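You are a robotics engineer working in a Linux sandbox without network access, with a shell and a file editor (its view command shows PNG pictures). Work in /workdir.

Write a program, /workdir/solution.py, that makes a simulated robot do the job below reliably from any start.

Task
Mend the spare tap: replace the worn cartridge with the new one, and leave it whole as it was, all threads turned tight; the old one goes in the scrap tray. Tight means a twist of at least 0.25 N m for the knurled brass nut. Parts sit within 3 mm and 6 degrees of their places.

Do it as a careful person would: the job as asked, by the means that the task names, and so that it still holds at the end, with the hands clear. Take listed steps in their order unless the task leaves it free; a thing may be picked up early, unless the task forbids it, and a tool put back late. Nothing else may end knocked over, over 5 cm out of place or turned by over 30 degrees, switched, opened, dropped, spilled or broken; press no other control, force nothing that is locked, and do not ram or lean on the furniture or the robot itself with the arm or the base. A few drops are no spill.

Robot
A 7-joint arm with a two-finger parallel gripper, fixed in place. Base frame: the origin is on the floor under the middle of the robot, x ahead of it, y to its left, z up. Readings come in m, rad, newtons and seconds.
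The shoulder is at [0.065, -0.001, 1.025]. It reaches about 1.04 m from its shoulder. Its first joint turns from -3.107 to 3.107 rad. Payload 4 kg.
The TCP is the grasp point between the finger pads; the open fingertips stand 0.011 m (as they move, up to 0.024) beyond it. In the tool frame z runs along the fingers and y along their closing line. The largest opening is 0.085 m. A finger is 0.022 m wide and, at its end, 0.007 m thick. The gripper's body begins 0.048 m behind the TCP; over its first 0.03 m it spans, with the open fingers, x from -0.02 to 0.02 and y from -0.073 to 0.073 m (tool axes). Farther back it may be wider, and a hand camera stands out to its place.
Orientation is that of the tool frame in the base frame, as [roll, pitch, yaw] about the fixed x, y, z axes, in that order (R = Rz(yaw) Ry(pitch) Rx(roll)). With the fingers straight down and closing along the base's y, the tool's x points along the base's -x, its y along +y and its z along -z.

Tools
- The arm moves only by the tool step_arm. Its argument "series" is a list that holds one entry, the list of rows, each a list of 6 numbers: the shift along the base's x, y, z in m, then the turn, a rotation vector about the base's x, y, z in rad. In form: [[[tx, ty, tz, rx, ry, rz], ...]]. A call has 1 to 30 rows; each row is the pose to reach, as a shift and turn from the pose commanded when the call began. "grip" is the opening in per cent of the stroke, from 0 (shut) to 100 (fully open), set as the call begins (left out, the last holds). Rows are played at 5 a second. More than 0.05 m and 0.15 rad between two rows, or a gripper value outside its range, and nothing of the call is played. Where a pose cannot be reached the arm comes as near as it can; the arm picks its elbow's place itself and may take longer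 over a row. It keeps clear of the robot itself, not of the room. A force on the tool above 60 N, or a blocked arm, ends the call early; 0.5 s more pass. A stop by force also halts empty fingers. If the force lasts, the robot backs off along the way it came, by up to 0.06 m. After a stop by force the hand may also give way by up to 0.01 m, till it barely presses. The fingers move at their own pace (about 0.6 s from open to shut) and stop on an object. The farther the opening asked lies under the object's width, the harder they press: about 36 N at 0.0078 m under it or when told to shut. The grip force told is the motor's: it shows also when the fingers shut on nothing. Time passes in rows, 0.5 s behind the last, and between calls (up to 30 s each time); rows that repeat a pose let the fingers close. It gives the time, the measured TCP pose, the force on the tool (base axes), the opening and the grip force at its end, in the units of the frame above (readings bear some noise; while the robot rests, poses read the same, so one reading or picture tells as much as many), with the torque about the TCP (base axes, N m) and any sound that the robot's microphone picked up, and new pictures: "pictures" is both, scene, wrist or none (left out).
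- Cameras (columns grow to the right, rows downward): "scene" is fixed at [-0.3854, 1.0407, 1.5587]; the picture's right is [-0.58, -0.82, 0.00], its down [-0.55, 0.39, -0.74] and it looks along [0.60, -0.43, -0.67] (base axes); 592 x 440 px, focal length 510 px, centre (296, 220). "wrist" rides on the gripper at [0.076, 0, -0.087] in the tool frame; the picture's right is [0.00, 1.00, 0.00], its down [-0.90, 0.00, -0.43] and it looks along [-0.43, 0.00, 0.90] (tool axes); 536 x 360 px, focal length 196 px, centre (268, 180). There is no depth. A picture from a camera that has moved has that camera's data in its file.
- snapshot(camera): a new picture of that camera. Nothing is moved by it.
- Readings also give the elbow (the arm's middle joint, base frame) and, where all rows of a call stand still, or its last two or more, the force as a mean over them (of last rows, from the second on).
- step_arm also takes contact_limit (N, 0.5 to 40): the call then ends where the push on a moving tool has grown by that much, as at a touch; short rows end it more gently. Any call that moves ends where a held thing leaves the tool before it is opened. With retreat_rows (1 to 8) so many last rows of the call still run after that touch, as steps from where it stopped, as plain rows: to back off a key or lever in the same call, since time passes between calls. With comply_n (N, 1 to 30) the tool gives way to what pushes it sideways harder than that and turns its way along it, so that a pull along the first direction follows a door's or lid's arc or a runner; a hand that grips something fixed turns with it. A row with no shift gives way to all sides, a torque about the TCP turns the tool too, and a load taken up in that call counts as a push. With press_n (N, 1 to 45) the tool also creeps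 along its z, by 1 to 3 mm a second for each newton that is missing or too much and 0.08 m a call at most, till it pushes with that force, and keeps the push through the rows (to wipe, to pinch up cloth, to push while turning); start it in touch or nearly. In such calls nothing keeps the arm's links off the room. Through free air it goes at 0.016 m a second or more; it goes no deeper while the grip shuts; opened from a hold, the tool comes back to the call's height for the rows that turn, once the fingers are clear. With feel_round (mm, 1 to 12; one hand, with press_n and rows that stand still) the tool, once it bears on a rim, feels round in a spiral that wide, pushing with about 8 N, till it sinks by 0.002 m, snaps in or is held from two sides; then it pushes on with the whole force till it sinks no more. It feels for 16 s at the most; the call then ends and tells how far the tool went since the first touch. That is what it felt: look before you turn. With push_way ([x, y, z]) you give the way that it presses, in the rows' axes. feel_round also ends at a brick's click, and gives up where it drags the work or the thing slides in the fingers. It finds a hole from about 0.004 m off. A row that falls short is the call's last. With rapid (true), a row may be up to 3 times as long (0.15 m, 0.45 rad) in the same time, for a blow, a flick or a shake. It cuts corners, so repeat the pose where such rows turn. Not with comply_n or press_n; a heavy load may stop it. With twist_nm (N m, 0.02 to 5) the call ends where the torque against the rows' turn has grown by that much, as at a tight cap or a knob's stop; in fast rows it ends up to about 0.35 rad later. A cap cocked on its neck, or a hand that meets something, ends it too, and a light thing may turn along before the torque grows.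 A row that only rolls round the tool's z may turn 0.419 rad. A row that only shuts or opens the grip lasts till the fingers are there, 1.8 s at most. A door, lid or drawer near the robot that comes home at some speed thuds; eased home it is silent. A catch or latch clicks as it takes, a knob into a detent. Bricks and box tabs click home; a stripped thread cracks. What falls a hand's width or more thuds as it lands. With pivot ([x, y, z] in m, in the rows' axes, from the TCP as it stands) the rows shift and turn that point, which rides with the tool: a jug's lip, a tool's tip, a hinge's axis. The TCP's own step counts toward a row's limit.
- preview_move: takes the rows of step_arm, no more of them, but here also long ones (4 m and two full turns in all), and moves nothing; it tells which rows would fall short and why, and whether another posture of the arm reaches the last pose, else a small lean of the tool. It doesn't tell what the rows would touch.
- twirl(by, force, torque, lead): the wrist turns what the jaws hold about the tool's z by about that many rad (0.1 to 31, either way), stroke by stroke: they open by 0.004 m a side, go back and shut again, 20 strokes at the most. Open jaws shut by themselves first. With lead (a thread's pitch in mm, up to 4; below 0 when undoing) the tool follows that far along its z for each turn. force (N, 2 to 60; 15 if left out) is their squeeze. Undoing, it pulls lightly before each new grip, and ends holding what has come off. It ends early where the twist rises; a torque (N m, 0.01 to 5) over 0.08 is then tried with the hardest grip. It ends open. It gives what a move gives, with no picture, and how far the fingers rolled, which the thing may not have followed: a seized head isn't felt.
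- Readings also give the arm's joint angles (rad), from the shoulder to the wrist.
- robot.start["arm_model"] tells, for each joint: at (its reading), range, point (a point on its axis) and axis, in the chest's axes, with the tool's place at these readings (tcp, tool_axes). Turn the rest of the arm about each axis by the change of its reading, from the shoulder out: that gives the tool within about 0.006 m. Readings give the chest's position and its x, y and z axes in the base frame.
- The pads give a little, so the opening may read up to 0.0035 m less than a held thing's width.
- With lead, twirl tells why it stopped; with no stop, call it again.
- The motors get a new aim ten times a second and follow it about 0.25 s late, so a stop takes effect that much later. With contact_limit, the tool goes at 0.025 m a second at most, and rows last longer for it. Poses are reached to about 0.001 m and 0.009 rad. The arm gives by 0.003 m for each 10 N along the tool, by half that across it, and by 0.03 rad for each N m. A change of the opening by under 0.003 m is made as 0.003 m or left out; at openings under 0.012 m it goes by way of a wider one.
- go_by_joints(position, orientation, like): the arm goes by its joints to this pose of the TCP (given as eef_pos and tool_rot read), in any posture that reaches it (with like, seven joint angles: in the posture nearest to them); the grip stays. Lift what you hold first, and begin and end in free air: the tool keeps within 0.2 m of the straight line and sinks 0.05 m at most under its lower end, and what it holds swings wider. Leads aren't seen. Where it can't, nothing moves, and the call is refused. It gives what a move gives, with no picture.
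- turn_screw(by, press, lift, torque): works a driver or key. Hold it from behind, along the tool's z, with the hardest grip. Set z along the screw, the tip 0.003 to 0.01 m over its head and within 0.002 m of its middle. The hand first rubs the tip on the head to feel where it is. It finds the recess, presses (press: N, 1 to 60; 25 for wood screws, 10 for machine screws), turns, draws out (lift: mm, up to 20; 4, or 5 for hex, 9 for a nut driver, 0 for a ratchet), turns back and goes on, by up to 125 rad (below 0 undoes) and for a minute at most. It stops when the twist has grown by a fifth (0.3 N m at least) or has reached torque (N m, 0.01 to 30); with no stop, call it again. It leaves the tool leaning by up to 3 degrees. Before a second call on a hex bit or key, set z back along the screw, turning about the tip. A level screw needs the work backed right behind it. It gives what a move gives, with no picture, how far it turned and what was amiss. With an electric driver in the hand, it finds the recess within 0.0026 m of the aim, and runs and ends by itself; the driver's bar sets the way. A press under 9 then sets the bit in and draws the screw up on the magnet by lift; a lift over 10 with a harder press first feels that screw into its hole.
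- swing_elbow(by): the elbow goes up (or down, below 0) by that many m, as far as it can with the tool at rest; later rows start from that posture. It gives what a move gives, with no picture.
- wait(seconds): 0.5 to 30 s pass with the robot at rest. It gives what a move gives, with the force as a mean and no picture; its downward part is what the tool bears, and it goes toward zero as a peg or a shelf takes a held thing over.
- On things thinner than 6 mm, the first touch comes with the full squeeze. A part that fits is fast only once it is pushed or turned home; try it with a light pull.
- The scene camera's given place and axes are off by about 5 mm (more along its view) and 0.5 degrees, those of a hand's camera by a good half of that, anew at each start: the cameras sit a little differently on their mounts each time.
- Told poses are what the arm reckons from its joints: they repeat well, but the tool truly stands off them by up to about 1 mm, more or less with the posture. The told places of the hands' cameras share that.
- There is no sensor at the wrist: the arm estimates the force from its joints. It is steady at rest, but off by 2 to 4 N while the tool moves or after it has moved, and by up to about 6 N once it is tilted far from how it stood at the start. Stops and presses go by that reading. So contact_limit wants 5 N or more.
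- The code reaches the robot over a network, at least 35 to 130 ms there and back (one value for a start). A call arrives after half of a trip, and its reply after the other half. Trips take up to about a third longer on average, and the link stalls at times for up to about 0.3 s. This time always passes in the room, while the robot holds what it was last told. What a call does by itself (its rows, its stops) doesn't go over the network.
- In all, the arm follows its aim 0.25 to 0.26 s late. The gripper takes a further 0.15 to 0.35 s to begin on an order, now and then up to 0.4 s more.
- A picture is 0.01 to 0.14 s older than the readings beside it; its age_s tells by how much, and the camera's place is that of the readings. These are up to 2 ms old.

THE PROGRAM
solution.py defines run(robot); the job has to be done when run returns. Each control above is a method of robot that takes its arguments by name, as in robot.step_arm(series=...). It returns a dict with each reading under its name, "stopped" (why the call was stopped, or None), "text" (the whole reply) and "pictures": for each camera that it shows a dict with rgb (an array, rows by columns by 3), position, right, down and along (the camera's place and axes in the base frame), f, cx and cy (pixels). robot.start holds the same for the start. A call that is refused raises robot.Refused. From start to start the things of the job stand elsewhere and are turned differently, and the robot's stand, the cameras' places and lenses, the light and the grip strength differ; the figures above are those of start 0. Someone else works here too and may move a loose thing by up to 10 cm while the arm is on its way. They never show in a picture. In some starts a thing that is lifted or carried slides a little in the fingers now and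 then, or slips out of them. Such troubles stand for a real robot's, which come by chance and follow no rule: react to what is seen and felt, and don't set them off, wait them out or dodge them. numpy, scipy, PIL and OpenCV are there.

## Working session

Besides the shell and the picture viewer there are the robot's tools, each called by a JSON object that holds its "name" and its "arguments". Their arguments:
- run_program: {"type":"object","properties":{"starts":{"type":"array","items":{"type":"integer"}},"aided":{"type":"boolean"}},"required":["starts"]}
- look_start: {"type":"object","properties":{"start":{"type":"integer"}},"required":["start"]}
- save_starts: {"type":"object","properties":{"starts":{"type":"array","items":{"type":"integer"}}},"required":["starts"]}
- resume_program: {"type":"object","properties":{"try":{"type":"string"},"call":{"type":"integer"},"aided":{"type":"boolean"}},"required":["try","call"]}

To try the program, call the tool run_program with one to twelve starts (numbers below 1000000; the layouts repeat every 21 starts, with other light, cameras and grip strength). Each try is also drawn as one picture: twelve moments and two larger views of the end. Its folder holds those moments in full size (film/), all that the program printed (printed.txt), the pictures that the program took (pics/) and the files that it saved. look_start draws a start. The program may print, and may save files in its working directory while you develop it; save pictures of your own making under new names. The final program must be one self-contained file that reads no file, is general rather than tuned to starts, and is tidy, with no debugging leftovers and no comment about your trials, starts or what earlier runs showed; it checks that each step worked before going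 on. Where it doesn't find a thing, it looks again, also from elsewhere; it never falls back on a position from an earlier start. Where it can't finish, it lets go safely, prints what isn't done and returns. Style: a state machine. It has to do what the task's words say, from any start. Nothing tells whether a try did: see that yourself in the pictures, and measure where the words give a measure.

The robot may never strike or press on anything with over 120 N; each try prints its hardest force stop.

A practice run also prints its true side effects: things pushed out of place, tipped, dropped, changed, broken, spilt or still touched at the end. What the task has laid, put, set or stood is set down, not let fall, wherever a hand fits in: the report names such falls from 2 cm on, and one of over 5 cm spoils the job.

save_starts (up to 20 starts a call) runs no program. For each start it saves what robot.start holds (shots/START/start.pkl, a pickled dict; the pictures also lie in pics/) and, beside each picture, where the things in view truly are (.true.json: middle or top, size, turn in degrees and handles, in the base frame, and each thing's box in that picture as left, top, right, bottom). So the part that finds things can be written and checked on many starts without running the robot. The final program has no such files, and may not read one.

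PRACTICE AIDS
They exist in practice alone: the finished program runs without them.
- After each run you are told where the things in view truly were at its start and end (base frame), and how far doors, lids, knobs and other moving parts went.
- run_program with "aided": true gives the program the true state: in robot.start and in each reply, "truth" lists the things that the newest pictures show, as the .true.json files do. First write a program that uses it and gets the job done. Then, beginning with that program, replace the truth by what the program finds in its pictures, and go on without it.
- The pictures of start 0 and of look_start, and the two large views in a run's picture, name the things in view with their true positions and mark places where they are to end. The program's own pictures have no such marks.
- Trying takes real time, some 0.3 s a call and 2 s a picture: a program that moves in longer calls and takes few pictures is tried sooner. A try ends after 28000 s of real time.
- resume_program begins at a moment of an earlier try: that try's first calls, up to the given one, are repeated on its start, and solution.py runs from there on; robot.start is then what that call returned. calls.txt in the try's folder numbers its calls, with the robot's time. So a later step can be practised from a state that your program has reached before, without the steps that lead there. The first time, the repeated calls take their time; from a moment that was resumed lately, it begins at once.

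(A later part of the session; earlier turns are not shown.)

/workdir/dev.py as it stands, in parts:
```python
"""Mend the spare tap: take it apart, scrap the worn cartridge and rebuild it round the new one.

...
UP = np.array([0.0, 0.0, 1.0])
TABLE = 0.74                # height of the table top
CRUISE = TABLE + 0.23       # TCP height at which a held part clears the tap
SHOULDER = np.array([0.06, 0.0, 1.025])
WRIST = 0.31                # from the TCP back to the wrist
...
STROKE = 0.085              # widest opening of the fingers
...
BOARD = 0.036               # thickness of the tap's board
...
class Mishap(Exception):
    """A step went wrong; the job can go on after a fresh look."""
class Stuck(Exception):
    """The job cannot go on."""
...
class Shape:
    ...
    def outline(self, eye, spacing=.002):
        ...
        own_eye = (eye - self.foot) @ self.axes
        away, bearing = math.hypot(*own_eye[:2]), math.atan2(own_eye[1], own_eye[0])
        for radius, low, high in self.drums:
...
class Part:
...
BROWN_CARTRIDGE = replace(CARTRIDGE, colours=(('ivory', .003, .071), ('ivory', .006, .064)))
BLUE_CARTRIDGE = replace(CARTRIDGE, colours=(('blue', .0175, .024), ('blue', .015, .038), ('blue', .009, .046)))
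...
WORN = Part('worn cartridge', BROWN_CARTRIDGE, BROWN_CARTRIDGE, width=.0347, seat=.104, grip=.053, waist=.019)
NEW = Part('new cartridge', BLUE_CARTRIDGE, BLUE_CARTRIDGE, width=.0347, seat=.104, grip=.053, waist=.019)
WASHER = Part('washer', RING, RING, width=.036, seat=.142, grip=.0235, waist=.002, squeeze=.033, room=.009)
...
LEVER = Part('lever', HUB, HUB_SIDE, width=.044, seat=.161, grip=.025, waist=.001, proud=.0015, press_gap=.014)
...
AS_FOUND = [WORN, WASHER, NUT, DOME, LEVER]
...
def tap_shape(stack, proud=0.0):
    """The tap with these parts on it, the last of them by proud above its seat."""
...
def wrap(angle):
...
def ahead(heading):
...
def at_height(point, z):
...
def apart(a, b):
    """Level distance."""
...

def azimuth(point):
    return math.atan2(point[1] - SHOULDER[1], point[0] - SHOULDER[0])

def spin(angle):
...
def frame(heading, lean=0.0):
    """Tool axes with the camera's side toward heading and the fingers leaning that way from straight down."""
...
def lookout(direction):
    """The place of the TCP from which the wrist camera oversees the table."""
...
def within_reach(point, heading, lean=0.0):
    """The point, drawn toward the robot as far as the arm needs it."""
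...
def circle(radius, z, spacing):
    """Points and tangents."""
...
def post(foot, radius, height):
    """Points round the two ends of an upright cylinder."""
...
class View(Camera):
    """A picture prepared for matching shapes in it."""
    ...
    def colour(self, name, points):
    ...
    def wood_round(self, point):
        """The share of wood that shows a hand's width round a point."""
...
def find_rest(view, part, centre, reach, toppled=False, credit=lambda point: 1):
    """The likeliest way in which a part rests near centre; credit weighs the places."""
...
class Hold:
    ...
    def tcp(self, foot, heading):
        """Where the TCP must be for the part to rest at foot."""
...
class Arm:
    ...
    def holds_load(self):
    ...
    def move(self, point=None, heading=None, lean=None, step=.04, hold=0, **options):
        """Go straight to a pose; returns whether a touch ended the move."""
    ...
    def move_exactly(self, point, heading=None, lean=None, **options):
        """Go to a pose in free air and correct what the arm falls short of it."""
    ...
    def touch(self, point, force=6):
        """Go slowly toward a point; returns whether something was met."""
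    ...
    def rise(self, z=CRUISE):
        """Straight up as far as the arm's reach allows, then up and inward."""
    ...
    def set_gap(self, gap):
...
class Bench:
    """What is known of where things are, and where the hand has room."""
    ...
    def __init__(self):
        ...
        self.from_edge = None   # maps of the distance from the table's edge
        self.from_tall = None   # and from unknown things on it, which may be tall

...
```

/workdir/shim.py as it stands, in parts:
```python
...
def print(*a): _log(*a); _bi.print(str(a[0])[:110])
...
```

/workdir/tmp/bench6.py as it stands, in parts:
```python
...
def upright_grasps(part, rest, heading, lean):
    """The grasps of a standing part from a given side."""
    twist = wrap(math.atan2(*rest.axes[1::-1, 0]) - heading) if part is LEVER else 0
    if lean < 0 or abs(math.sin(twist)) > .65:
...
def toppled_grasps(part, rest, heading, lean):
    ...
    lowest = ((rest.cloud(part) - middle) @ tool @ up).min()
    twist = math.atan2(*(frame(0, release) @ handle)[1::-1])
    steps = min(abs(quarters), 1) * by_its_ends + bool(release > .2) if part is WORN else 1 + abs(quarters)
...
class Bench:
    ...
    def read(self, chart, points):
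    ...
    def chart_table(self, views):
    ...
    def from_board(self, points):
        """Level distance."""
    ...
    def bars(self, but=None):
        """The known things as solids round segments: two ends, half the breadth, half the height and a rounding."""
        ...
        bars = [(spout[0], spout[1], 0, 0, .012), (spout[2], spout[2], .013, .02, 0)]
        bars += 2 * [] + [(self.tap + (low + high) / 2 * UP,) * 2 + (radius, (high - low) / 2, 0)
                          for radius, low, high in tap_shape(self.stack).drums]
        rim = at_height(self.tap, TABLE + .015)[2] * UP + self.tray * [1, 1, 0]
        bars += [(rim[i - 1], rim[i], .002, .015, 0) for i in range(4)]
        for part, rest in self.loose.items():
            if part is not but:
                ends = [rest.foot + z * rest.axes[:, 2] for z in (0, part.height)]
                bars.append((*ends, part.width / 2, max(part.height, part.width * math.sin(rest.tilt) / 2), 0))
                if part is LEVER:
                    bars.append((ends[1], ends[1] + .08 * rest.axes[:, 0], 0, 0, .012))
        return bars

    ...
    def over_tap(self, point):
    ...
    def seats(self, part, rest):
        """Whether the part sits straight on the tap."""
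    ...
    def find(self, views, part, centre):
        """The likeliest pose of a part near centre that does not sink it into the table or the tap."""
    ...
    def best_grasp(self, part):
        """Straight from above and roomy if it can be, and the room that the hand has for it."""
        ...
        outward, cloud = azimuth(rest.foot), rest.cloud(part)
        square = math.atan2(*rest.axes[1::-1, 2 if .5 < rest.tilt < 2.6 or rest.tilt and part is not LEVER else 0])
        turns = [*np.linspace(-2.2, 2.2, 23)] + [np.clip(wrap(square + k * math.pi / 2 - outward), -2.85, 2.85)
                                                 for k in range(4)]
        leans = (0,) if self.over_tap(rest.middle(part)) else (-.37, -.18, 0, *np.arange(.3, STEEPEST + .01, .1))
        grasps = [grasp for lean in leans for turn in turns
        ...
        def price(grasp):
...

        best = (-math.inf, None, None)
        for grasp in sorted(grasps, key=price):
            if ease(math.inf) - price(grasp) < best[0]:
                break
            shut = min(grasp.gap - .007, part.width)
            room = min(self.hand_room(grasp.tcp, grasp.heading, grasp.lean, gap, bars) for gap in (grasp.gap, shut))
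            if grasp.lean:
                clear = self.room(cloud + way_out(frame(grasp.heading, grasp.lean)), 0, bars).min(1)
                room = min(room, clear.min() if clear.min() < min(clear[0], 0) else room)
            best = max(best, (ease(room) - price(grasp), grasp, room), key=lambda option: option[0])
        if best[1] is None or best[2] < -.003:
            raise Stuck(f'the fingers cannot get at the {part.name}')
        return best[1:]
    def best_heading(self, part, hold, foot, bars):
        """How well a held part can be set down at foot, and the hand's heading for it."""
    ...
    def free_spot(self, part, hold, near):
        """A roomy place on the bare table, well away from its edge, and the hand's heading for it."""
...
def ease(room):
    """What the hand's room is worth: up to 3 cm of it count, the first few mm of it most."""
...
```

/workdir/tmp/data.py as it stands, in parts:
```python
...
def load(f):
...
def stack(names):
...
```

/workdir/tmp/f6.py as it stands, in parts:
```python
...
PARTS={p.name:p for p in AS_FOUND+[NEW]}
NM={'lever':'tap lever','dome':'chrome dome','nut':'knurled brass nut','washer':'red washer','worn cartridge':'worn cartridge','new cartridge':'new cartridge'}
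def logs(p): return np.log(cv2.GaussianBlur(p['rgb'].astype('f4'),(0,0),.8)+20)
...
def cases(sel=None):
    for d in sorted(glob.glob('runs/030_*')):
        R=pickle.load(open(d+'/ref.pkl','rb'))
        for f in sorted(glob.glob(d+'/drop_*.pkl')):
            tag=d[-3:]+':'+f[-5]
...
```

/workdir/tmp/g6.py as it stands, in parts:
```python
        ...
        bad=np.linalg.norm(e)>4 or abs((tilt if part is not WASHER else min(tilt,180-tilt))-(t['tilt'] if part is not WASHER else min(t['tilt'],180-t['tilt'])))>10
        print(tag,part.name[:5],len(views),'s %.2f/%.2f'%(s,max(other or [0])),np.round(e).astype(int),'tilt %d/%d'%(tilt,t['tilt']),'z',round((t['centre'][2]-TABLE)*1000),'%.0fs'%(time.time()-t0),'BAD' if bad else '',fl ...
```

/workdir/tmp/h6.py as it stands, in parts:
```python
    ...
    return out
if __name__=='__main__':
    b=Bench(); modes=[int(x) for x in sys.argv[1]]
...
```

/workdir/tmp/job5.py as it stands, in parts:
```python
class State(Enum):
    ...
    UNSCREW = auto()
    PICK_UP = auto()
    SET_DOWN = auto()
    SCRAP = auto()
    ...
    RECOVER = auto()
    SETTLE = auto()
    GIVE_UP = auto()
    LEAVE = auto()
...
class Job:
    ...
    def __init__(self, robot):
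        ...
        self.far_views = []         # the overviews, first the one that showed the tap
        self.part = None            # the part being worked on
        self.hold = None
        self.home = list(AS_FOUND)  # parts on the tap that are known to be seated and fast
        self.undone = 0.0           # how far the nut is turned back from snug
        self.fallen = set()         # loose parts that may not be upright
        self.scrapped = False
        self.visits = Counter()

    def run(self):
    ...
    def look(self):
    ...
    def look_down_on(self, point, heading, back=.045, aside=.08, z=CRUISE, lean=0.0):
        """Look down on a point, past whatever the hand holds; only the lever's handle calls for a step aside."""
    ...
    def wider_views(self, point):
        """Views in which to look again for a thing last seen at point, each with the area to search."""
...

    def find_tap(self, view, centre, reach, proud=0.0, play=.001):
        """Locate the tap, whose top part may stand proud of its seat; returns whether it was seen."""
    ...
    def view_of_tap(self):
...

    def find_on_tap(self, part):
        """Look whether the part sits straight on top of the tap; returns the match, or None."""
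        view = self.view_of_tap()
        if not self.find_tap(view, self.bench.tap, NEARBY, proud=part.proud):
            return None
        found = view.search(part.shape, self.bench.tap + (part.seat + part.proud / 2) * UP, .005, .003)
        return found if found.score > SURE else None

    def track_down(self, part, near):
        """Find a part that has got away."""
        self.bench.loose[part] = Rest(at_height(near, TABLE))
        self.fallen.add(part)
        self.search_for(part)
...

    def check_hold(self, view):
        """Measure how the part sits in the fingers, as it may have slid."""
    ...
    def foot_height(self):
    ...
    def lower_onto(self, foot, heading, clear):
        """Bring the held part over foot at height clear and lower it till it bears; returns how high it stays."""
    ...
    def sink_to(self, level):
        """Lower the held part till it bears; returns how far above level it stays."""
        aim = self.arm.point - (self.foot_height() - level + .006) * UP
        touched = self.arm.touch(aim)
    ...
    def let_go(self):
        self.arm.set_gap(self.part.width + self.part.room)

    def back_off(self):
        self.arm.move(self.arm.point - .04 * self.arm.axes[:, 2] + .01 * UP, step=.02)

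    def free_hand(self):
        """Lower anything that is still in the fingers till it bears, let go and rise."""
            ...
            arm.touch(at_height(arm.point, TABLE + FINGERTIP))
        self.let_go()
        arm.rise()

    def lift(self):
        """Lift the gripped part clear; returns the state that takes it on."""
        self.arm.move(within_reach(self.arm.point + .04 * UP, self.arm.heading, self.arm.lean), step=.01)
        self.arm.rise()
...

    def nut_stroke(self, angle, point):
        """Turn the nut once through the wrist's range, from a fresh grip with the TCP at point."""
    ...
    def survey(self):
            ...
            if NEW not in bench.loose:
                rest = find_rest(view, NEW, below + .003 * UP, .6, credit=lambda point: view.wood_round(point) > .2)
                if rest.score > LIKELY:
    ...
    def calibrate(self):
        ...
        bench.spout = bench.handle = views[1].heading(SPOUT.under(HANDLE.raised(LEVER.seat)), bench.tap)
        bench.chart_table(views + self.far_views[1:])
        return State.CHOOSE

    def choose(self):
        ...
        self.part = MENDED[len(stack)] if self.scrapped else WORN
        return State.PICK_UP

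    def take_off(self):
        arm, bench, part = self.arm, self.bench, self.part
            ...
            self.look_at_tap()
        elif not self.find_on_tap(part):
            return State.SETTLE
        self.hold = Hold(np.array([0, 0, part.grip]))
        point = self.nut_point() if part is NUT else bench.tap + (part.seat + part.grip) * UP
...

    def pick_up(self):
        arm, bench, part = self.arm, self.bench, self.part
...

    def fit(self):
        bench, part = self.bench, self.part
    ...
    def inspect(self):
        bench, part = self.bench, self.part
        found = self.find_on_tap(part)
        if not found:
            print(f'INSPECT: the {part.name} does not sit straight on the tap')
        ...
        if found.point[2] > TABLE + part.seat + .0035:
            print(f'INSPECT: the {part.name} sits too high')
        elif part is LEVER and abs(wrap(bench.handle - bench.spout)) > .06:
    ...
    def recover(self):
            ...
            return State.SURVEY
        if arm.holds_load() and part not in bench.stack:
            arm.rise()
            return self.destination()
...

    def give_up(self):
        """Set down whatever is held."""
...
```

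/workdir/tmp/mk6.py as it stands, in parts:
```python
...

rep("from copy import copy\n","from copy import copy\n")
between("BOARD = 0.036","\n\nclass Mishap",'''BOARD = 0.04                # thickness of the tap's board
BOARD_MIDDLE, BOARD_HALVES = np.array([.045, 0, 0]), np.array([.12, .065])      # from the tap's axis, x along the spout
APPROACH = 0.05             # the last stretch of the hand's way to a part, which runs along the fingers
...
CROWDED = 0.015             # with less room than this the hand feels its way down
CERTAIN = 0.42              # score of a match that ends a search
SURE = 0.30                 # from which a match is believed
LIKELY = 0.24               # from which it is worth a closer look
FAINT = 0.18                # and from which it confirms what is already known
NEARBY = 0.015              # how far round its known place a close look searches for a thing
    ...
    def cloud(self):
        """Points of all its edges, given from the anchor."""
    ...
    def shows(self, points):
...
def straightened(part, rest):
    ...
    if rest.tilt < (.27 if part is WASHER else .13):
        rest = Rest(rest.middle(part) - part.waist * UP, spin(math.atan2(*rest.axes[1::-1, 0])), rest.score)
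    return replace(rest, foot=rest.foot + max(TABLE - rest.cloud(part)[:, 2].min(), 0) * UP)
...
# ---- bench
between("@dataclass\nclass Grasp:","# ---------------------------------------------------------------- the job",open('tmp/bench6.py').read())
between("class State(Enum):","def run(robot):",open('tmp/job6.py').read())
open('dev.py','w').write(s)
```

```bash
cd /workdir; python3 - <<'E'
s=open('tmp/bench6.py').read()
def rep(a,b,n=1):
    global s
    assert s.count(a)==n,(s.count(a),a)
    s=s.replace(a,b)
rep('''        bars += 2 * [] + [(self.tap + (low + high) / 2 * UP,) * 2 + (radius, (high - low) / 2, 0)
                          for radius, low, high in tap_shape(self.stack).drums]
        rim = at_height(self.tap, TABLE + .015)[2] * UP + self.tray * [1, 1, 0]
''','''        for radius, low, high in tap_shape(self.stack).drums:
            middle = self.tap + (low + high) / 2 * UP
            bars.append((middle, middle, radius, (high - low) / 2, 0))
        rim = [at_height(corner, TABLE + .015) for corner in self.tray]
''')
rep('''                ends = [rest.foot + z * rest.axes[:, 2] for z in (0, part.height)]
                bars.append((*ends, part.width / 2, max(part.height, part.width * math.sin(rest.tilt) / 2), 0))
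                if part is LEVER:
                    bars.append((ends[1], ends[1] + .08 * rest.axes[:, 0], 0, 0, .012))
''','''                foot, top = rest.foot, rest.foot + part.height * rest.axes[:, 2]
                bars.append((foot, top, part.width / 2, part.height, 0))
                if part is LEVER:
                    bars.append((top, top + .08 * rest.axes[:, 0], 0, 0, .012))
''')
rep('''        best = (-math.inf, None, None)
        for grasp in sorted(grasps, key=price):
            if ease(math.inf) - price(grasp) < best[0]:
                break
''','''        best = (-math.inf, None, None)
        for grasp in sorted(grasps, key=price):
            if ease(math.inf) - price(grasp) < best[0]:
                break
            if strain(grasp.tcp, grasp.heading, grasp.lean) > .17:
                continue
''')
rep('''            best = max(best, (ease(room) - price(grasp), grasp, room), key=lambda option: option[0])
        if best[1] is None or best[2] < -.003:
''','''            if room > -.002:
                best = max(best, (ease(room) - price(grasp), grasp, room), key=lambda option: option[0])
        if best[1] is None:
''')
open('tmp/bench6.py','w').write(s)

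s=open('tmp/job5.py').read()
def between(a,b,new):
    global s
    assert s.count(a)==1,(s.count(a),a)
    i=s.index(a); j=s.index(b,i)
    s=s[:i]+new+s[j:]
rep("    PICK_UP = auto()\n","    LOCATE = auto()\n    SEARCH = auto()\n    PICK_UP = auto()\n")
rep("    SETTLE = auto()\n","")
rep('''        self.part = None            # the part being worked on
''','''        self.round = []             # poses that overlook the table between them, and how it looked from them at first
        self.first_round = []
        self.part = None            # the part being worked on
        self.last_seen = None       # where its middle was before it got away
''')
rep("        self.fallen = set()         # loose parts that may not be upright\n","")
rep('''    def find_tap(self, view''','''    def make_round(self):
        views = []
        for pose in self.round:
            self.arm.travel(*pose, gap=STROKE)
            views.append(self.look())
        return views

    def look_round(self, part, place):
        """Look at a place from three sides; returns the likeliest pose of the part there."""
        views, outward = [], azimuth(place)
        turns = np.array([-1.5, 0, 1.5]) + (0, .5, -.5)[self.visits[State.SEARCH, part] % 3]
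        for turn in turns * math.copysign(1, -self.arm.wrist_roll):
            above = at_height(place, max(CRUISE, place[2] + .09)) + .03 * ahead(outward + turn)
            far = apart(within_reach(above, outward + turn), place) > .14
            heading, lean = (outward + turn / 3, .5) if far else (outward + turn, 0)
            self.arm.travel(above - .25 * lean * ahead(heading), heading, lean, gap=STROKE)
            views.append(self.look())
        return self.bench.find(views, part, place)

    def likely_places(self, part):
        """Where to look for a part that has got away: where it was, where the table has changed, on the tap."""
        bench = self.bench
        on_tap = bench.tap + (part.seat + part.waist + .014) * UP
        below = at_height(self.last_seen, TABLE + .02 + BOARD * (bench.from_board(self.last_seen) < 0))
        yield on_tap if bench.over_tap(self.last_seen) else below
        known = [post(bench.tap + .11 * UP, .03, .085)]
        known += [rest.cloud(other) for other, rest in bench.loose.items() if other is not part]
        cells = bench.cells[(bench.from_edge > 0) & (apart(bench.cells, SHOULDER) < 1.05)]
        places = changed_places(self.make_round(), self.first_round, part, cells, known)
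        yield from islice(places, 1)
        yield on_tap
        yield from islice(places, 2 + 2 * self.visits[State.SEARCH, part])

    def find_tap(self, view''')
between("    def find_on_tap(self, part):","    def check_hold(self, view):",'''    def find_on_tap(self, part):
        """Look whether the part sits straight on top of the tap; returns where its foot is, or None."""
        bench, view = self.bench, self.view_of_tap()
        seat = bench.tap + (part.seat + part.proud / 2) * UP
        if self.find_tap(view, bench.tap, NEARBY, proud=part.proud):
            found = view.search(part.shape, at_height(bench.tap, seat[2]), .005, .003)
            if found.score > SURE:
                return found.point
        rest = self.look_round(part, seat + (part.waist + .01) * UP)
        return rest.foot if rest.score > SURE and bench.seats(part, rest) else None

''')
rep('''        self.arm.move(self.arm.point - .04 * self.arm.axes[:, 2] + .01 * UP, step=.02)''',
    '''        self.arm.move(self.arm.point - APPROACH * self.arm.axes[:, 2], step=.02)''')
between("    def lift(self):","    def nut_stroke(",'''    def lift(self, warily=False):
        """Lift the gripped part clear; returns the state that takes it on."""
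        arm = self.arm
        clear = within_reach(arm.point - APPROACH * arm.axes[:, 2], arm.heading, arm.lean)
        if arm.move(clear, step=.01, **({'contact_limit': 10} if warily else {})):
            self.let_go()
            raise Mishap(f'the {self.part.name} is caught')
        arm.rise()
        return self.destination()

    def destination(self):
        if self.part is WORN and self.hold.lean < .2:
            return State.SCRAP
        return State.FIT if self.hold.fit_for_tap and WORN not in self.bench.stack else State.SET_DOWN

    def lose(self, last_seen):
        """Note that the part's whereabouts are unknown; returns the state that finds them out."""
        self.bench.stack = [other for other in self.bench.stack if other is not self.part]
        self.bench.loose.pop(self.part, None)
        self.last_seen = last_seen
        return State.SEARCH

''')
rep('''find_rest(view, NEW, below + .003 * UP, .6, credit=lambda point: view.wood_round(point) > .2)''',
    '''find_standing(view, NEW, below + .003 * UP, .6, lambda point: view.wood_round(point) > .2)''')
rep('''        bench.chart_table(views + self.far_views[1:])
''','''        self.round = [(bench.tap + .3 * UP - .05 * ahead(outward) + .04 * ahead(outward + turn), outward + turn, 0)
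                      for turn in (1.5, 0, -1.5)]
        self.round += [(lookout(outward + turn), outward + turn, .5) for turn in (-.5, 0, .5)]
        self.first_round = self.make_round()
        bench.chart_table(views + self.first_round)
''')
rep('''        return State.PICK_UP

    def take_off''','''        return State.LOCATE

    def take_off''')
rep('''        elif not self.find_on_tap(part):
            return State.SETTLE
''','''        elif self.find_on_tap(part) is None:
            return self.lose(bench.tap + part.seat * UP)
''')
between("    def pick_up(self):","    def fit(self):",'''    def locate(self):
        """Look from close by whether a loose part still stands where it was."""
        arm, bench, part = self.arm, self.bench, self.part
        grasp, known = bench.best_grasp(part)[0], bench.loose[part].foot
        stand = known + .02 * UP - .08 * frame(grasp.heading, grasp.lean)[:, 2]
        arm.travel(at_height(stand, max(known[2] + part.grip + APPROACH, TABLE + .10)), grasp.heading, grasp.lean,
                   gap=STROKE)
        rest = find_standing(self.look(), part, known, NEARBY)
        if rest.score < (FAINT if apart(rest.foot, known) < .004 else SURE):
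            print(f'LOCATE: the {part.name} is not where it was')
            return self.lose(known)
        bench.loose[part] = rest
        return State.PICK_UP

    def search(self):
        """Find where and how a part rests that has got away."""
        bench, part = self.bench, self.part

        def belief(rest):
            return rest.score * .85 ** sum(apart(rest.foot, miss) < NEARBY for miss in bench.misses)

        best = Rest(self.last_seen)
        for place in self.likely_places(part):
            best = max(best, self.look_round(part, place), key=belief)
            if belief(best) > CERTAIN:
                break
        if best.score < SURE:
            self.vain_searches += 1
            if self.vain_searches > 2:
                raise Stuck(f'the {part.name} is not to be seen')
            return State.SEARCH
        self.vain_searches = 0
        if bench.seats(part, best):
            bench.stack.append(part)
            return State.TAKE_OFF
        bench.loose[part] = best
        return State.PICK_UP

    def pick_up(self):
        arm, bench, part = self.arm, self.bench, self.part
        grasp, room = bench.best_grasp(part)
        rest, self.hold = bench.loose[part], grasp.hold
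        bench.bumps.append(grasp.heading)
        above = grasp.tcp - APPROACH * frame(grasp.heading, grasp.lean)[:, 2]
        heading = arm.go_over(above, grasp.heading, grasp.lean, grasp.gap)
        if room < CROWDED and arm.move(above, heading, grasp.lean, contact_limit=8, gap=grasp.gap):
            raise Mishap(f'the hand met something on its way to the {part.name}')
        arm.move_exactly(above, heading, grasp.lean, gap=grasp.gap)
        lies_flat = part is WASHER and not rest.tilt and not bench.over_tap(rest.foot)
        aim = grasp.tcp + .005 * lies_flat * UP
        if arm.move(aim, hold=1, contact_limit=8) and np.linalg.norm(arm.tcp - aim) > .004:
            raise Mishap(f'the fingers met something beside the {part.name}')
        if lies_flat:
            arm.touch(aim - .013 * UP, 5)
        bench.bumps.pop()
        bench.misses.append(rest.foot)
        arm.grasp(part, grasp.tolerance)
        del bench.loose[part]
        destination = self.lift(warily=room < CROWDED or bench.over_tap(rest.foot))
        bench.misses, bench.bumps = [], []
        return destination

    def set_down(self):
        arm, bench, part = self.arm, self.bench, self.part
        spot, heading = bench.free_spot(part, self.hold, arm.point)
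        bench.misses.append(spot)
        view = self.look_down_on(spot, heading, lean=min(max(self.hold.lean, 0), .6))
        self.check_hold(view)
        hold = self.hold
        patch = np.vstack([circle(radius, 0, .006)[0] for radius in (.008, .02, .032)])
        if np.mean(view.colour('wood', spot + patch) > .02) < .8:
            return State.SET_DOWN
        arm.travel(hold.tcp(at_height(spot, TABLE + .10), heading), heading, hold.lean)
        if not -hold.play < self.lower_onto(spot, arm.heading, TABLE + .04) < (.025 if hold.toppled else .007):
            return State.SET_DOWN
        self.let_go()
        self.back_off()
        bench.misses.clear()
        if hold.toppled:
            return self.lose(spot)
        bench.loose[part] = Rest(spot, spin(heading + hold.twist))
        return State.CHOOSE

    def scrap(self):
        arm, bench, tray = self.arm, self.bench, self.bench.tray_floor
        view = self.look_down_on(tray, azimuth(tray), back=.065)
        self.check_hold(view)
        rims = (view.tray() for view, *_ in chain([[view]], self.wider_views(tray)))
        rim = next((rim for rim in rims if rim is not None), None)
        if rim is None:
            raise Stuck('the scrap tray is not to be seen')
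        bench.tray = rim
        if apart(tray, bench.tray_floor) > .02:
            return State.SCRAP
        tray = bench.tray_floor
        floor = tray - np.clip(apart(tray, SHOULDER) - .67, 0, .02) * ahead(azimuth(tray))
        beyond_reach = apart(floor, SHOULDER) - .69
        if beyond_reach > 0:
            self.hold.lean = max(self.hold.lean, math.asin(min(beyond_reach / WRIST, .8)) + .05)
        heading = bench.best_heading(WORN, self.hold, floor, bench.bars(WORN))[1]
        arm.travel(self.hold.tcp(at_height(floor, TABLE + .08), heading), heading, self.hold.lean)
        if not -self.hold.play < self.lower_onto(floor, arm.heading, TABLE + .04) < self.hold.play + .005:
            return State.SCRAP
        self.let_go()
        self.back_off()
        rest = find_standing(self.look_down_on(floor, azimuth(floor), back=.03, z=TABLE + .17), WORN, floor, NEARBY)
        if self.hold.toppled or rest.score < LIKELY:
            rest = self.look_round(WORN, floor + .02 * UP)
        if rest.score < LIKELY or apart(rest.middle(WORN), tray) > .05:
            return self.lose(floor)
        bench.loose[WORN], self.scrapped = rest, True
        return State.CHOOSE

''')
rep('''        self.scrapped = False
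''','''        self.scrapped = False
        self.vain_searches = 0
''')
rep('''        aim = self.arm.point - (self.foot_height() - level + .006) * UP''','''        aim = self.arm.point - (self.foot_height() - level + self.hold.play - .001) * UP''')
rep('''        self.arm.set_gap(self.part.width + self.part.room)''','''        self.arm.set_gap(min(max(self.part.width, self.arm.reply['finger_gap']) + self.part.room, STROKE))''')
between("        found = self.find_on_tap(part)\n","            print(f'INSPECT: the {part.name} sits too high')",'''        foot = self.find_on_tap(part)
        if foot is None:
            print(f'INSPECT: the {part.name} does not sit straight on the tap')
            return self.lose(bench.tap + part.seat * UP)
        if foot[2] > TABLE + part.seat + .0035:
''')
between("        if arm.holds_load() and part not in bench.stack:\n            arm.rise()","    def give_up(self):",'''        carrying, lost_at = arm.holds_load() and part not in bench.stack, arm.tcp
        if not carrying:
            self.free_hand()
        arm.rise()
        if arm.fell_short:
            arm.straighten_up()
        if carrying:
            return self.destination()
        if part in bench.stack:
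            return State.CHOOSE
        return self.lose(bench.loose[part].middle(part) if part in bench.loose else lost_at)

''')
rep('''        self.let_go()
        arm.rise()

    def lift''','''        self.let_go()
        if arm.tcp[2] < CRUISE - APPROACH:
            self.back_off()
        arm.rise()

    def lift''')
open('tmp/job6.py','w').write(s)

s=open('tmp/mk6.py').read()
rep('''rep("from copy import copy\\n","from copy import copy\\n")''','''rep("from enum import Enum, auto\\n","from enum import Enum, auto\\nfrom itertools import chain, islice\\n")
rep("""    @property
    def axes(self):
        return frame(0, self.lean).T""","""    @property
    def play(self):
        \\"\\"\\"By how much the foot may be off.\\"\\"\\"
        return .015 if self.toppled else .007

    @property
    def axes(self):
        return frame(0, self.lean).T""")''')
open('tmp/mk6.py','w').write(s)
E
python3 tmp/mk6.py && python3 -c "import dev" && wc -l dev.py && awk 'length>120' dev.py; python3 -m pyflakes dev.py 2>&1 | head
```

```text
1645 dev.py
python3.13: No module named pyflakes
```

```bash
cd /workdir; cat > tmp/ed.py <<'E'
class Ed:
    def __init__(s,f='/workdir/dev.py'): s.f=f; s.s=open(f).read()
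    def rep(s,a,b,n=1):
        assert s.s.count(a)==n,(s.s.count(a),a)
        s.s=s.s.replace(a,b)
    def between(s,a,b,new):
        assert s.s.count(a)==1,(s.s.count(a),a)
        i=s.s.index(a); j=s.s.index(b,i); s.s=s.s[:i]+new+s.s[j:]
    def save(s): open(s.f,'w').write(s.s)
E
cd tmp; python3 - <<'E'
from ed import Ed
e=Ed()
e.between("        views, outward = [], azimuth(place)\n","    def likely_places",'''        views, outward = [], azimuth(place)
        for turn in np.array([-1.5, 0, 1.5]) * math.copysign(1, -self.arm.wrist_roll) + .4 * self.vain_searches:
            heading = outward + turn
            above = at_height(place, max(CRUISE, place[2] + .09)) + .03 * ahead(heading)
            lean = .5 * ((place - within_reach(above, heading)) @ ahead(heading) > .05)
            self.arm.travel(above - .25 * lean * ahead(heading), heading, lean, gap=STROKE)
            views.append(self.look())
        return self.bench.find([view for view in views if view.shows(place)] or views, part, place)

''')
e.rep('''        yield on_tap
        yield from islice(places, 2 + 2 * self.visits[State.SEARCH, part])''','''        if not bench.over_tap(self.last_seen):
            yield on_tap
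        yield from islice(places, 2 + 2 * self.vain_searches)''')
e.rep('''        bench.bumps.pop()
        bench.misses.append(rest.foot)
        arm.grasp(part, grasp.tolerance)
        del bench.loose[part]
        destination = self.lift(warily=room < CROWDED or bench.over_tap(rest.foot))
        bench.misses, bench.bumps = [], []
        return destination
''','''        bench.bumps.pop()
        bench.misses.append(rest.foot)
        arm.grasp(part, grasp.tolerance)
        bench.misses, bench.bumps = [], []
        del bench.loose[part]
        return self.lift(warily=room < CROWDED or bench.over_tap(rest.foot))
''')
e.rep('''            self.let_go()
            raise Mishap(f'the {self.part.name} is caught')''','''            self.let_go()
            self.bench.bumps.append(arm.heading)
            raise Mishap(f'the {self.part.name} is caught')''')
e.between("        square = math.atan2(*rest.axes[1::-1, 2 if","        leans = (0,) if",'''        square = [heading_of(way) + k * math.pi / 2 for way in rest.axes.T[::2] for k in range(4)]
        turns = [*np.linspace(-2.2, 2.2, 23), *{np.clip(wrap(heading - outward), -2.85, 2.85) for heading in square}]
''')
e.rep("def azimuth(point):\n    return math.atan2(point[1] - SHOULDER[1], point[0] - SHOULDER[0])",
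      "def heading_of(way):\n    return math.atan2(way[1], way[0])\n\n\ndef azimuth(point):\n    return heading_of(point - SHOULDER)")
e.rep("spin(math.atan2(*rest.axes[1::-1, 0]))","spin(heading_of(rest.axes[:, 0]))")
e.rep("wrap(math.atan2(*rest.axes[1::-1, 0]) - heading)","wrap(heading_of(rest.axes[:, 0]) - heading)")
e.rep("math.atan2(*(frame(0, release) @ handle)[1::-1])","heading_of(frame(0, release) @ handle)")
e.rep("math.atan2(own_eye[1], own_eye[0])","heading_of(own_eye)")
e.save()
E
cd ..; cat > tmp/t20.py <<'E'
# offline test of the real search code on the 030 data
import pickle,glob,sys,time,os
sys.path.insert(0,'/workdir')
from dev import *
PARTS={p.name:p for p in AS_FOUND+[NEW]}
NM={'lever':'tap lever','dome':'chrome dome','nut':'knurled brass nut','washer':'red washer','worn cartridge':'worn cartridge','new cartridge':'new cartridge'}
def cases(sel=None,half=None):
    n=0
    for d in sorted(glob.glob('runs/030_*')):
        R=pickle.load(open(d+'/ref.pkl','rb'))
        for f in sorted(glob.glob(d+'/drop_*.pkl')):
            tag=d[-3:]+':'+f[-5]
            if sel and tag not in sel: continue
            D=pickle.load(open(f,'rb'))
            if not D['true'] or D['true']['centre'][2]<.7 or tag=='105:2': continue
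            n+=1
            if half is None or n%2==half: yield tag,R,D
def true_rest(part,t):
    c=np.array(t['centre'],float); y=math.radians(t['yaw'])
    if part is LEVER:
        ax=spin(y+math.pi) if t['tilt']<45 else spin(y+math.pi)@np.diag([1,-1,-1])
        return Rest(c-ax@[.032,0,.0165],ax)
    ax=np.eye(3) if t['tilt']<45 else Rotation.from_euler('ZY',[y,math.radians(t['tilt'])]).as_matrix()
    return Rest(c-ax[:,2]*part.height/2,ax)
def bench_of(R,D):
    b=Bench(); T=D['T']['spare tap']; y=math.radians(T['yaw'])
    b.tap=at_height(np.array(T['centre'])+.0535*ahead(y),TABLE); b.spout=y+math.pi
    b.bare,b.from_edge,b.from_tall=R['bare'],R['from_edge'],R['from_tall']
    b.tray=next(t for t in (View(p['pic'],R['mount'],R['balance']).tray() for p in R['refs']) if t is not None)
    b.stack=[PARTS[k] for k in D['stack']]
    b.loose={PARTS[k]:true_rest(PARTS[k],D['T'][NM[k]]) for k in D['loose'] if k!=D['part'] and NM[k] in D['T']}
    return b
def centre_of(part,r): return r.foot+r.axes@([.032,0,.0165] if part is LEVER else [0,0,part.height/2])
if __name__=='__main__':
  out={}
  for tag,R,D in cases(sys.argv[2:],None if sys.argv[1]=='-' else int(sys.argv[1])):
    part=PARTS[D['part']]; t=D['true']; b=bench_of(R,D); c=true_rest(part,t).middle(part) if part is LEVER else np.array(t['centre'])
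    mk=lambda L:[View(p['pic'],R['mount'],R['balance']) for p in L]
    near=mk(D['near']); on_tap=b.tap+(part.seat+part.waist+.014)*UP
    known=[post(b.tap+.11*UP,.03,.085)]+[r.cloud(p) for p,r in b.loose.items()]
    cells=b.cells[(b.from_edge>0)&(apart(b.cells,SHOULDER)<1.05)]
    P=[on_tap]+list(islice(changed_places(mk(D['wide']),mk(R['refs']),part,cells,known),3))
    print(tag,part.name[:5],end=' '); best=None
    for p in P:
        vs=[v for v in near if v.shows(p)]
        if len(vs)<2 or apart(p,c)>.2: print('  -  ',end=' '); continue
        t0=time.time(); r=b.find(vs,part,p); e=np.linalg.norm(centre_of(part,r)-t['centre'])
        print(('%.2f*' if e<.006 else '%.2f ')%r.score,end=' ')
        if best is None or r.score>best.score: best=r
    if best:
        print(np.round((centre_of(part,best)-t['centre'])*1000).astype(int),'tilt %d/%d'%(math.degrees(best.tilt),t['tilt']),'seat' if b.seats(part,best) else '','%.0fs'%(time.time()-t0),end='')
        out[tag]=(best.foot,best.axes,best.score)
    print(flush=True)
  if sys.argv[1]!='-': pickle.dump(out,open(f'tmp/rests{sys.argv[1]}.pkl','wb'))
E
export OMP_NUM_THREADS=1; (python3 tmp/t20.py 0 > tmp/a.txt 2>&1 &  python3 tmp/t20.py 1 > tmp/b.txt 2>&1; wait); sort tmp/a.txt tmp/b.txt | cut -c1-90 | paste - - | expand -t 85
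```

```text
               ~~~~^^^^^^^^^^^^^^^^^^^^^^^^^^^^^^^^^^^^^^^^^^^^^^^^^^^^^^^^^^^^^^^^^^^^^^^                                                                                               ~~~~^^^^^^^^^^^^^^^^^^^^^^^^^^^^^^^^^^^^^^^^^^^^^^^^^^^^^^^^^^^^^^^^^^^^^^^
             ~~~~~~~~~~~~~~~~~~^^^                                                                ~~~~~~~~~~~~~~~~~~^^^
    P=[on_tap]+list(islice(changed_places(mk(D['wide']),mk(R['refs']),part,cells,known),3)                                                                                    P=[on_tap]+list(islice(changed_places(mk(D['wide']),mk(R['refs']),part,cells,known),3)
    colour = part.whole.colours[0][0]                                                    colour = part.whole.colours[0][0]
  File "/workdir/dev.py", line 604, in changed_places                                  File "/workdir/dev.py", line 604, in changed_places
  File "/workdir/tmp/t20.py", line 42, in <module>                                     File "/workdir/tmp/t20.py", line 42, in <module>
100:1 lever   -   0.58* 0.58* 0.58* [1 1 2] tilt 173/176  17s                        100:3 nut   -   0.46* 0.16  0.13  [-1  0  0] tilt 0/0  8s
100:5 worn  0.28  0.10    -   0.16  [ -2  10 -47] tilt 163/38  6s                    100:7 new c 0.18  0.48* 0.48*   -   [-1  0 -1] tilt 90/90  16s
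IndexError: tuple index out of range                                                 IndexError: tuple index out of range
Traceback (most recent call last):                                                   Traceback (most recent call last):
```

```bash
cd /workdir; sed -i 's/colour = part.whole.colours\[0\]\[0\]/colour = part.shape.colours[0][0]/' dev.py; cat > tmp/t21.py <<'E'
from t20 import *
import dev
for tag,R,D in cases(sys.argv[1:]):
    part=PARTS[D['part']]; t=D['true']; b=bench_of(R,D); near=[View(p['pic'],R['mount'],R['balance']) for p in D['near']]
    p=b.tap+(part.seat+part.waist+.014)*UP
    print(tag,[bool(v.shows(p)) for v in near],np.round((np.array(t['centre'])-p)*1000))
    f=dev.refine
    def g(views,shape,waist,rest):
        r=f(views,shape,waist,rest); print('  %.2f'%(rest.score/3),round(math.degrees(rest.tilt)),np.round((rest.middle(part)-p)*1000),'-> %.2f'%r.score,round(math.degrees(r.tilt)),np.round((centre_of(part,r)-t['centre'])*1000)); return r
    dev.refine=g; find_anyhow(near,part,p,lambda r:True); dev.refine=f
E
python3 tmp/t21.py 100:5 107:9
```

```text
100:5 [True, True, True] [  5. -16.  16.]
  0.46 165 [ -4.   0. -20.] -> 0.30 170 [ -8.  12. -56.]
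  0.45 180 [ -4.   0. -20.] -> 0.28 178 [-10.  16. -48.]
  0.44 150 [  0.  -8. -20.] -> 0.24 153 [ -3.   3. -48.]
  0.40 165 [  0.   4. -16.] -> 0.27 163 [  1.  18. -48.]
  0.39 150 [ 0. -4. -8.] -> 0.27 152 [ -5.   5. -38.]
  0.38 150 [-4. -8. -8.] -> 0.24 150 [-13.  14. -35.]
  0.38 165 [ -4.   0. -20.] -> 0.27 162 [-13.  13. -48.]
  0.37 150 [ -8.  -4. -20.] -> 0.20 154 [-14.   7. -47.]
  0.36 150 [-4.  4. -4.] -> 0.23 151 [ -2.  19. -34.]
  0.34 150 [-4.  0.  4.] -> 0.23 153 [ -3.  14. -25.]
  0.34 165 [ -4.  -4. -16.] -> 0.27 160 [ -7.   7. -48.]
  0.34 135 [-4.  0.  0.] -> 0.18 131 [  3.  16. -25.]
107:9 [True, True, True] [  4. -20.  12.]
  0.43 180 [  4.   0. -20.] -> 0.34 177 [ -2.  23. -49.]
  0.43 60 [ 4. -8.  4.] -> 0.45 59 [-1.  0. -1.]
  0.43 165 [  0.   0. -20.] -> 0.24 166 [ -9.  21. -46.]
  0.41 165 [  0.  -8. -16.] -> 0.25 170 [ -6.  10. -42.]
  0.39 150 [0. 0. 4.] -> 0.25 149 [  3.  20. -21.]
  0.38 45 [  4. -12.  -4.] -> 0.25 47 [ 1. -1. -4.]
  0.37 165 [  4.   0. -12.] -> 0.24 166 [  4.  20. -39.]
  0.36 150 [ 0. -8. -8.] -> 0.23 153 [ -0.   8. -34.]
  0.36 165 [  0.   4. -16.] -> 0.28 171 [ -7.  27. -43.]
  0.36 165 [ -4.  -4. -16.] -> 0.25 168 [-10.  14. -44.]
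  0.34 150 [ -0.  -4. -16.] -> 0.24 146 [-13.  15. -40.]
  0.33 75 [ 0. -4.  8.] -> 0.47 59 [-1.  0. -1.]
```

```bash
cd /workdir/tmp; python3 - <<'E'
from ed import Ed
e=Ed()
e.rep("    standing: Shape = None  #","    tips: float = math.pi   # the greatest tilt at which it can come to rest and look different\n    standing: Shape = None  #")
e.rep("WORN = Part('worn cartridge', BROWN_CARTRIDGE, BROWN_CARTRIDGE, width=.0347, seat=.104, grip=.053, waist=.021)\nNEW = Part('new cartridge', BLUE_CARTRIDGE, BLUE_CARTRIDGE, width=.0347, seat=.104, grip=.053, waist=.021)",
"NEW = Part('new cartridge', BLUE_CARTRIDGE, BLUE_CARTRIDGE, width=.0347, seat=.104, grip=.053, waist=.021, tips=2.1)\nWORN = replace(NEW, name='worn cartridge', shape=BROWN_CARTRIDGE, whole=BROWN_CARTRIDGE)")
e.rep("squeeze=.033, room=.009)","squeeze=.033, room=.009, tips=1.6)")
e.rep("attitudes(math.pi / 2 if part is WASHER else math.pi)","attitudes(part.tips)")
e.save()
E
cd ..; export OMP_NUM_THREADS=1; (python3 tmp/t20.py 0 > tmp/a.txt 2>&1 &  python3 tmp/t20.py 1 > tmp/b.txt 2>&1; wait); sort tmp/a.txt tmp/b.txt | cut -c1-90 | paste - - | expand -t 85
```

```text
Still running in the background as job /tmp/bash_jobs.1000/d305c02d7345 (pid 7575).
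```

```bash
cd /workdir; ls /tmp/bash_jobs.1000/d305c02d7345; cat /tmp/bash_jobs.1000/d305c02d7345/rc; wc -l tmp/a.txt tmp/b.txt; cat tmp/a.txt tmp/b.txt | cut -c1-200
```

```text
pid
stderr
stdout
waiter
  32 tmp/a.txt
  26 tmp/b.txt
  58 total
100:2 dome   -   0.47* 0.47* 0.31  [-1 -1  0] tilt 0/0  12s
100:4 washe 0.27  0.38* 0.22  0.15  [-1 -1 -1] tilt 0/0  2s
100:6 worn    -   0.46* 0.46* 0.24  [-1 -1 -1] tilt 90/90  6s
101:1 lever   -   0.55* 0.55* 0.16  [-1  0  2] tilt 173/176  8s
101:3 dome   -   0.43* 0.43* 0.42* [-1  0  0] tilt 0/0  10s
101:5 washe   -   0.47* 0.19  0.16  [0 0 0] tilt 0/180  2s
101:7 new c   -   0.38* 0.39* 0.08  [-1  1 -1] tilt 89/90  2s
102:2 dome 0.50* 0.21    -   0.00  [0 0 0] tilt 22/22  6s
103:2 dome 0.23  0.45* 0.45* 0.22  [-1 -1  0] tilt 0/0  1s
103:4 washe 0.44* 0.31  0.20    -   [ 0 -1 -1] tilt 25/26  2s
103:6 worn  0.40* 0.11  0.00  0.07  [ 0  0 -1] tilt 61/61  2s
104:2 dome 0.48*   -     -     -   [ 0  0 -1] tilt 34/34  6s
105:3 nut   -   0.38* 0.38* 0.11  [0 1 0] tilt 177/180  2s
105:5 worn  0.26  0.40* 0.13    -   [ 0  1 -1] tilt 0/0  5s
106:2 dome 0.24  0.00  0.00  0.22  [-118   58  126] tilt 88/0  1s
106:4 washe   -   0.49* 0.15  0.49* [ 0 -1 -1] tilt 0/180  3s
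106:6 new c   -     -     -   0.09  [130 -53 -22] tilt 88/0  2s
107:2 lever   -   0.61* 0.21  0.18  [0 0 2] tilt 173/176  8s
107:4 dome 0.41* 0.00    -   0.21  [0 0 0] tilt 0/0 seat 6s
107:6 nut 0.38* 0.00  [-1  0 -1] tilt 0/0 seat 7s
107:8 washe 0.23  0.51* 0.51*   -   [ 1 -1 -1] tilt 0/0  6s
108:2 dome 0.54* 0.27  [0 0 0] tilt 17/18  15s
108:4 nut 0.38*   -     -     -   [ 0 -1  0] tilt 0/5 seat 7s
108:6 washe 0.19  0.41* 0.41* 0.47  [106 -42 -24] tilt 88/0  4s
109:1 lever 0.18  0.27  0.19  0.22  [3 5 9] tilt 160/90  6s
110:1 lever   -   0.44  0.44  0.19  [ 1 -1  7] tilt 7/0  9s
110:3 nut   -   0.43* 0.42* 0.10  [ 1 -1  0] tilt 0/0  5s
110:5 washe   -   0.52* 0.16    -   [ 0  0 -1] tilt 0/180  4s
110:7 new c   -   0.51* 0.51* 0.51* [ 0 -1  0] tilt 89/90  10s
111:2 dome   -   0.45* 0.44* 0.20  [-1  1  1] tilt 178/180  1s
111:4 washe 0.37* 0.22    -   0.36  [-1  0 -1] tilt 0/0 seat 5s
111:6 worn  0.31  0.35* 0.17  0.34* [0 0 1] tilt 89/90  6s
100:1 lever   -   0.58* 0.58* 0.58* [1 1 2] tilt 173/176  13s
100:3 nut   -   0.46* 0.16  0.13  [-1  0  0] tilt 0/0  6s
100:5 worn  0.40* 0.10    -   0.00  [-1  0  0] tilt 38/38  5s
100:7 new c 0.13  0.48* 0.48*   -   [-1  0 -1] tilt 90/90  11s
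101:2 dome 0.51* 0.29    -   0.27  [0 1 0] tilt 35/35  11s
101:4 nut   -   0.37* 0.37* 0.37* [-1  0  0] tilt 177/180  6s
101:6 worn  0.25  0.32* 0.17  0.32* [-1  0  0] tilt 93/90  6s
102:1 lever 0.00  0.17  0.53* 0.22  [0 1 4] tilt 170/176  6s
103:1 lever   -   0.53* 0.18  0.16  [-2  0  1] tilt 177/176  8s
103:3 nut   -   0.44* 0.44* 0.44* [ 0 -1  0] tilt 0/0  6s
103:5 washe 0.23  0.52* 0.49  0.16  [-1 -2  1] tilt 22/17  3s
104:1 lever   -   0.24  0.56* 0.20  [-1 -1  3] tilt 170/176  7s
105:1 lever   -   0.55* 0.22  0.55* [0 2 1] tilt 175/176  6s
105:4 washe   -   0.54* 0.16    -   [ 0  0 -1] tilt 0/180  4s
106:1 lever   -   0.56* 0.56* 0.22  [-2  0  4] tilt 171/176  10s
106:3 nut 0.16  0.32* 0.33* 0.00  [-1 -1 -1] tilt 0/0  2s
106:5 worn  0.19  0.43* 0.42* 0.17  [ 0  0 -1] tilt 0/0  2s
107:1 lever 0.40*   -     -   0.21  [-1  0  0] tilt 0/0 seat 14s
107:3 dome 0.53* 0.00  0.00    -   [ 0 -1  0] tilt 15/16  6s
107:5 dome   -   0.57* 0.57* 0.57* [-1  0  1] tilt 179/180  4s
107:7 nut   -   0.43* 0.20  0.41* [0 0 0] tilt 178/180  6s
107:9 worn  0.47* 0.17  0.17  0.00  [-1  0 -1] tilt 59/60  2s
108:3 dome   -   0.44* 0.44* 0.48* [ 0 -2  0] tilt 0/0  3s
108:5 nut   -   0.44* 0.15  0.16  [ 0 -1  0] tilt 0/0  6s
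108:7 worn  0.42*   -   0.00  0.09  [ 0 -1  0] tilt 62/62  3s
109:2 dome 0.56* 0.33  0.21  0.00  [-1 -1  0] tilt 35/34  5scat: /tmp/bash_jobs.1000/d305c02d7345/rc: No such file or directory
```

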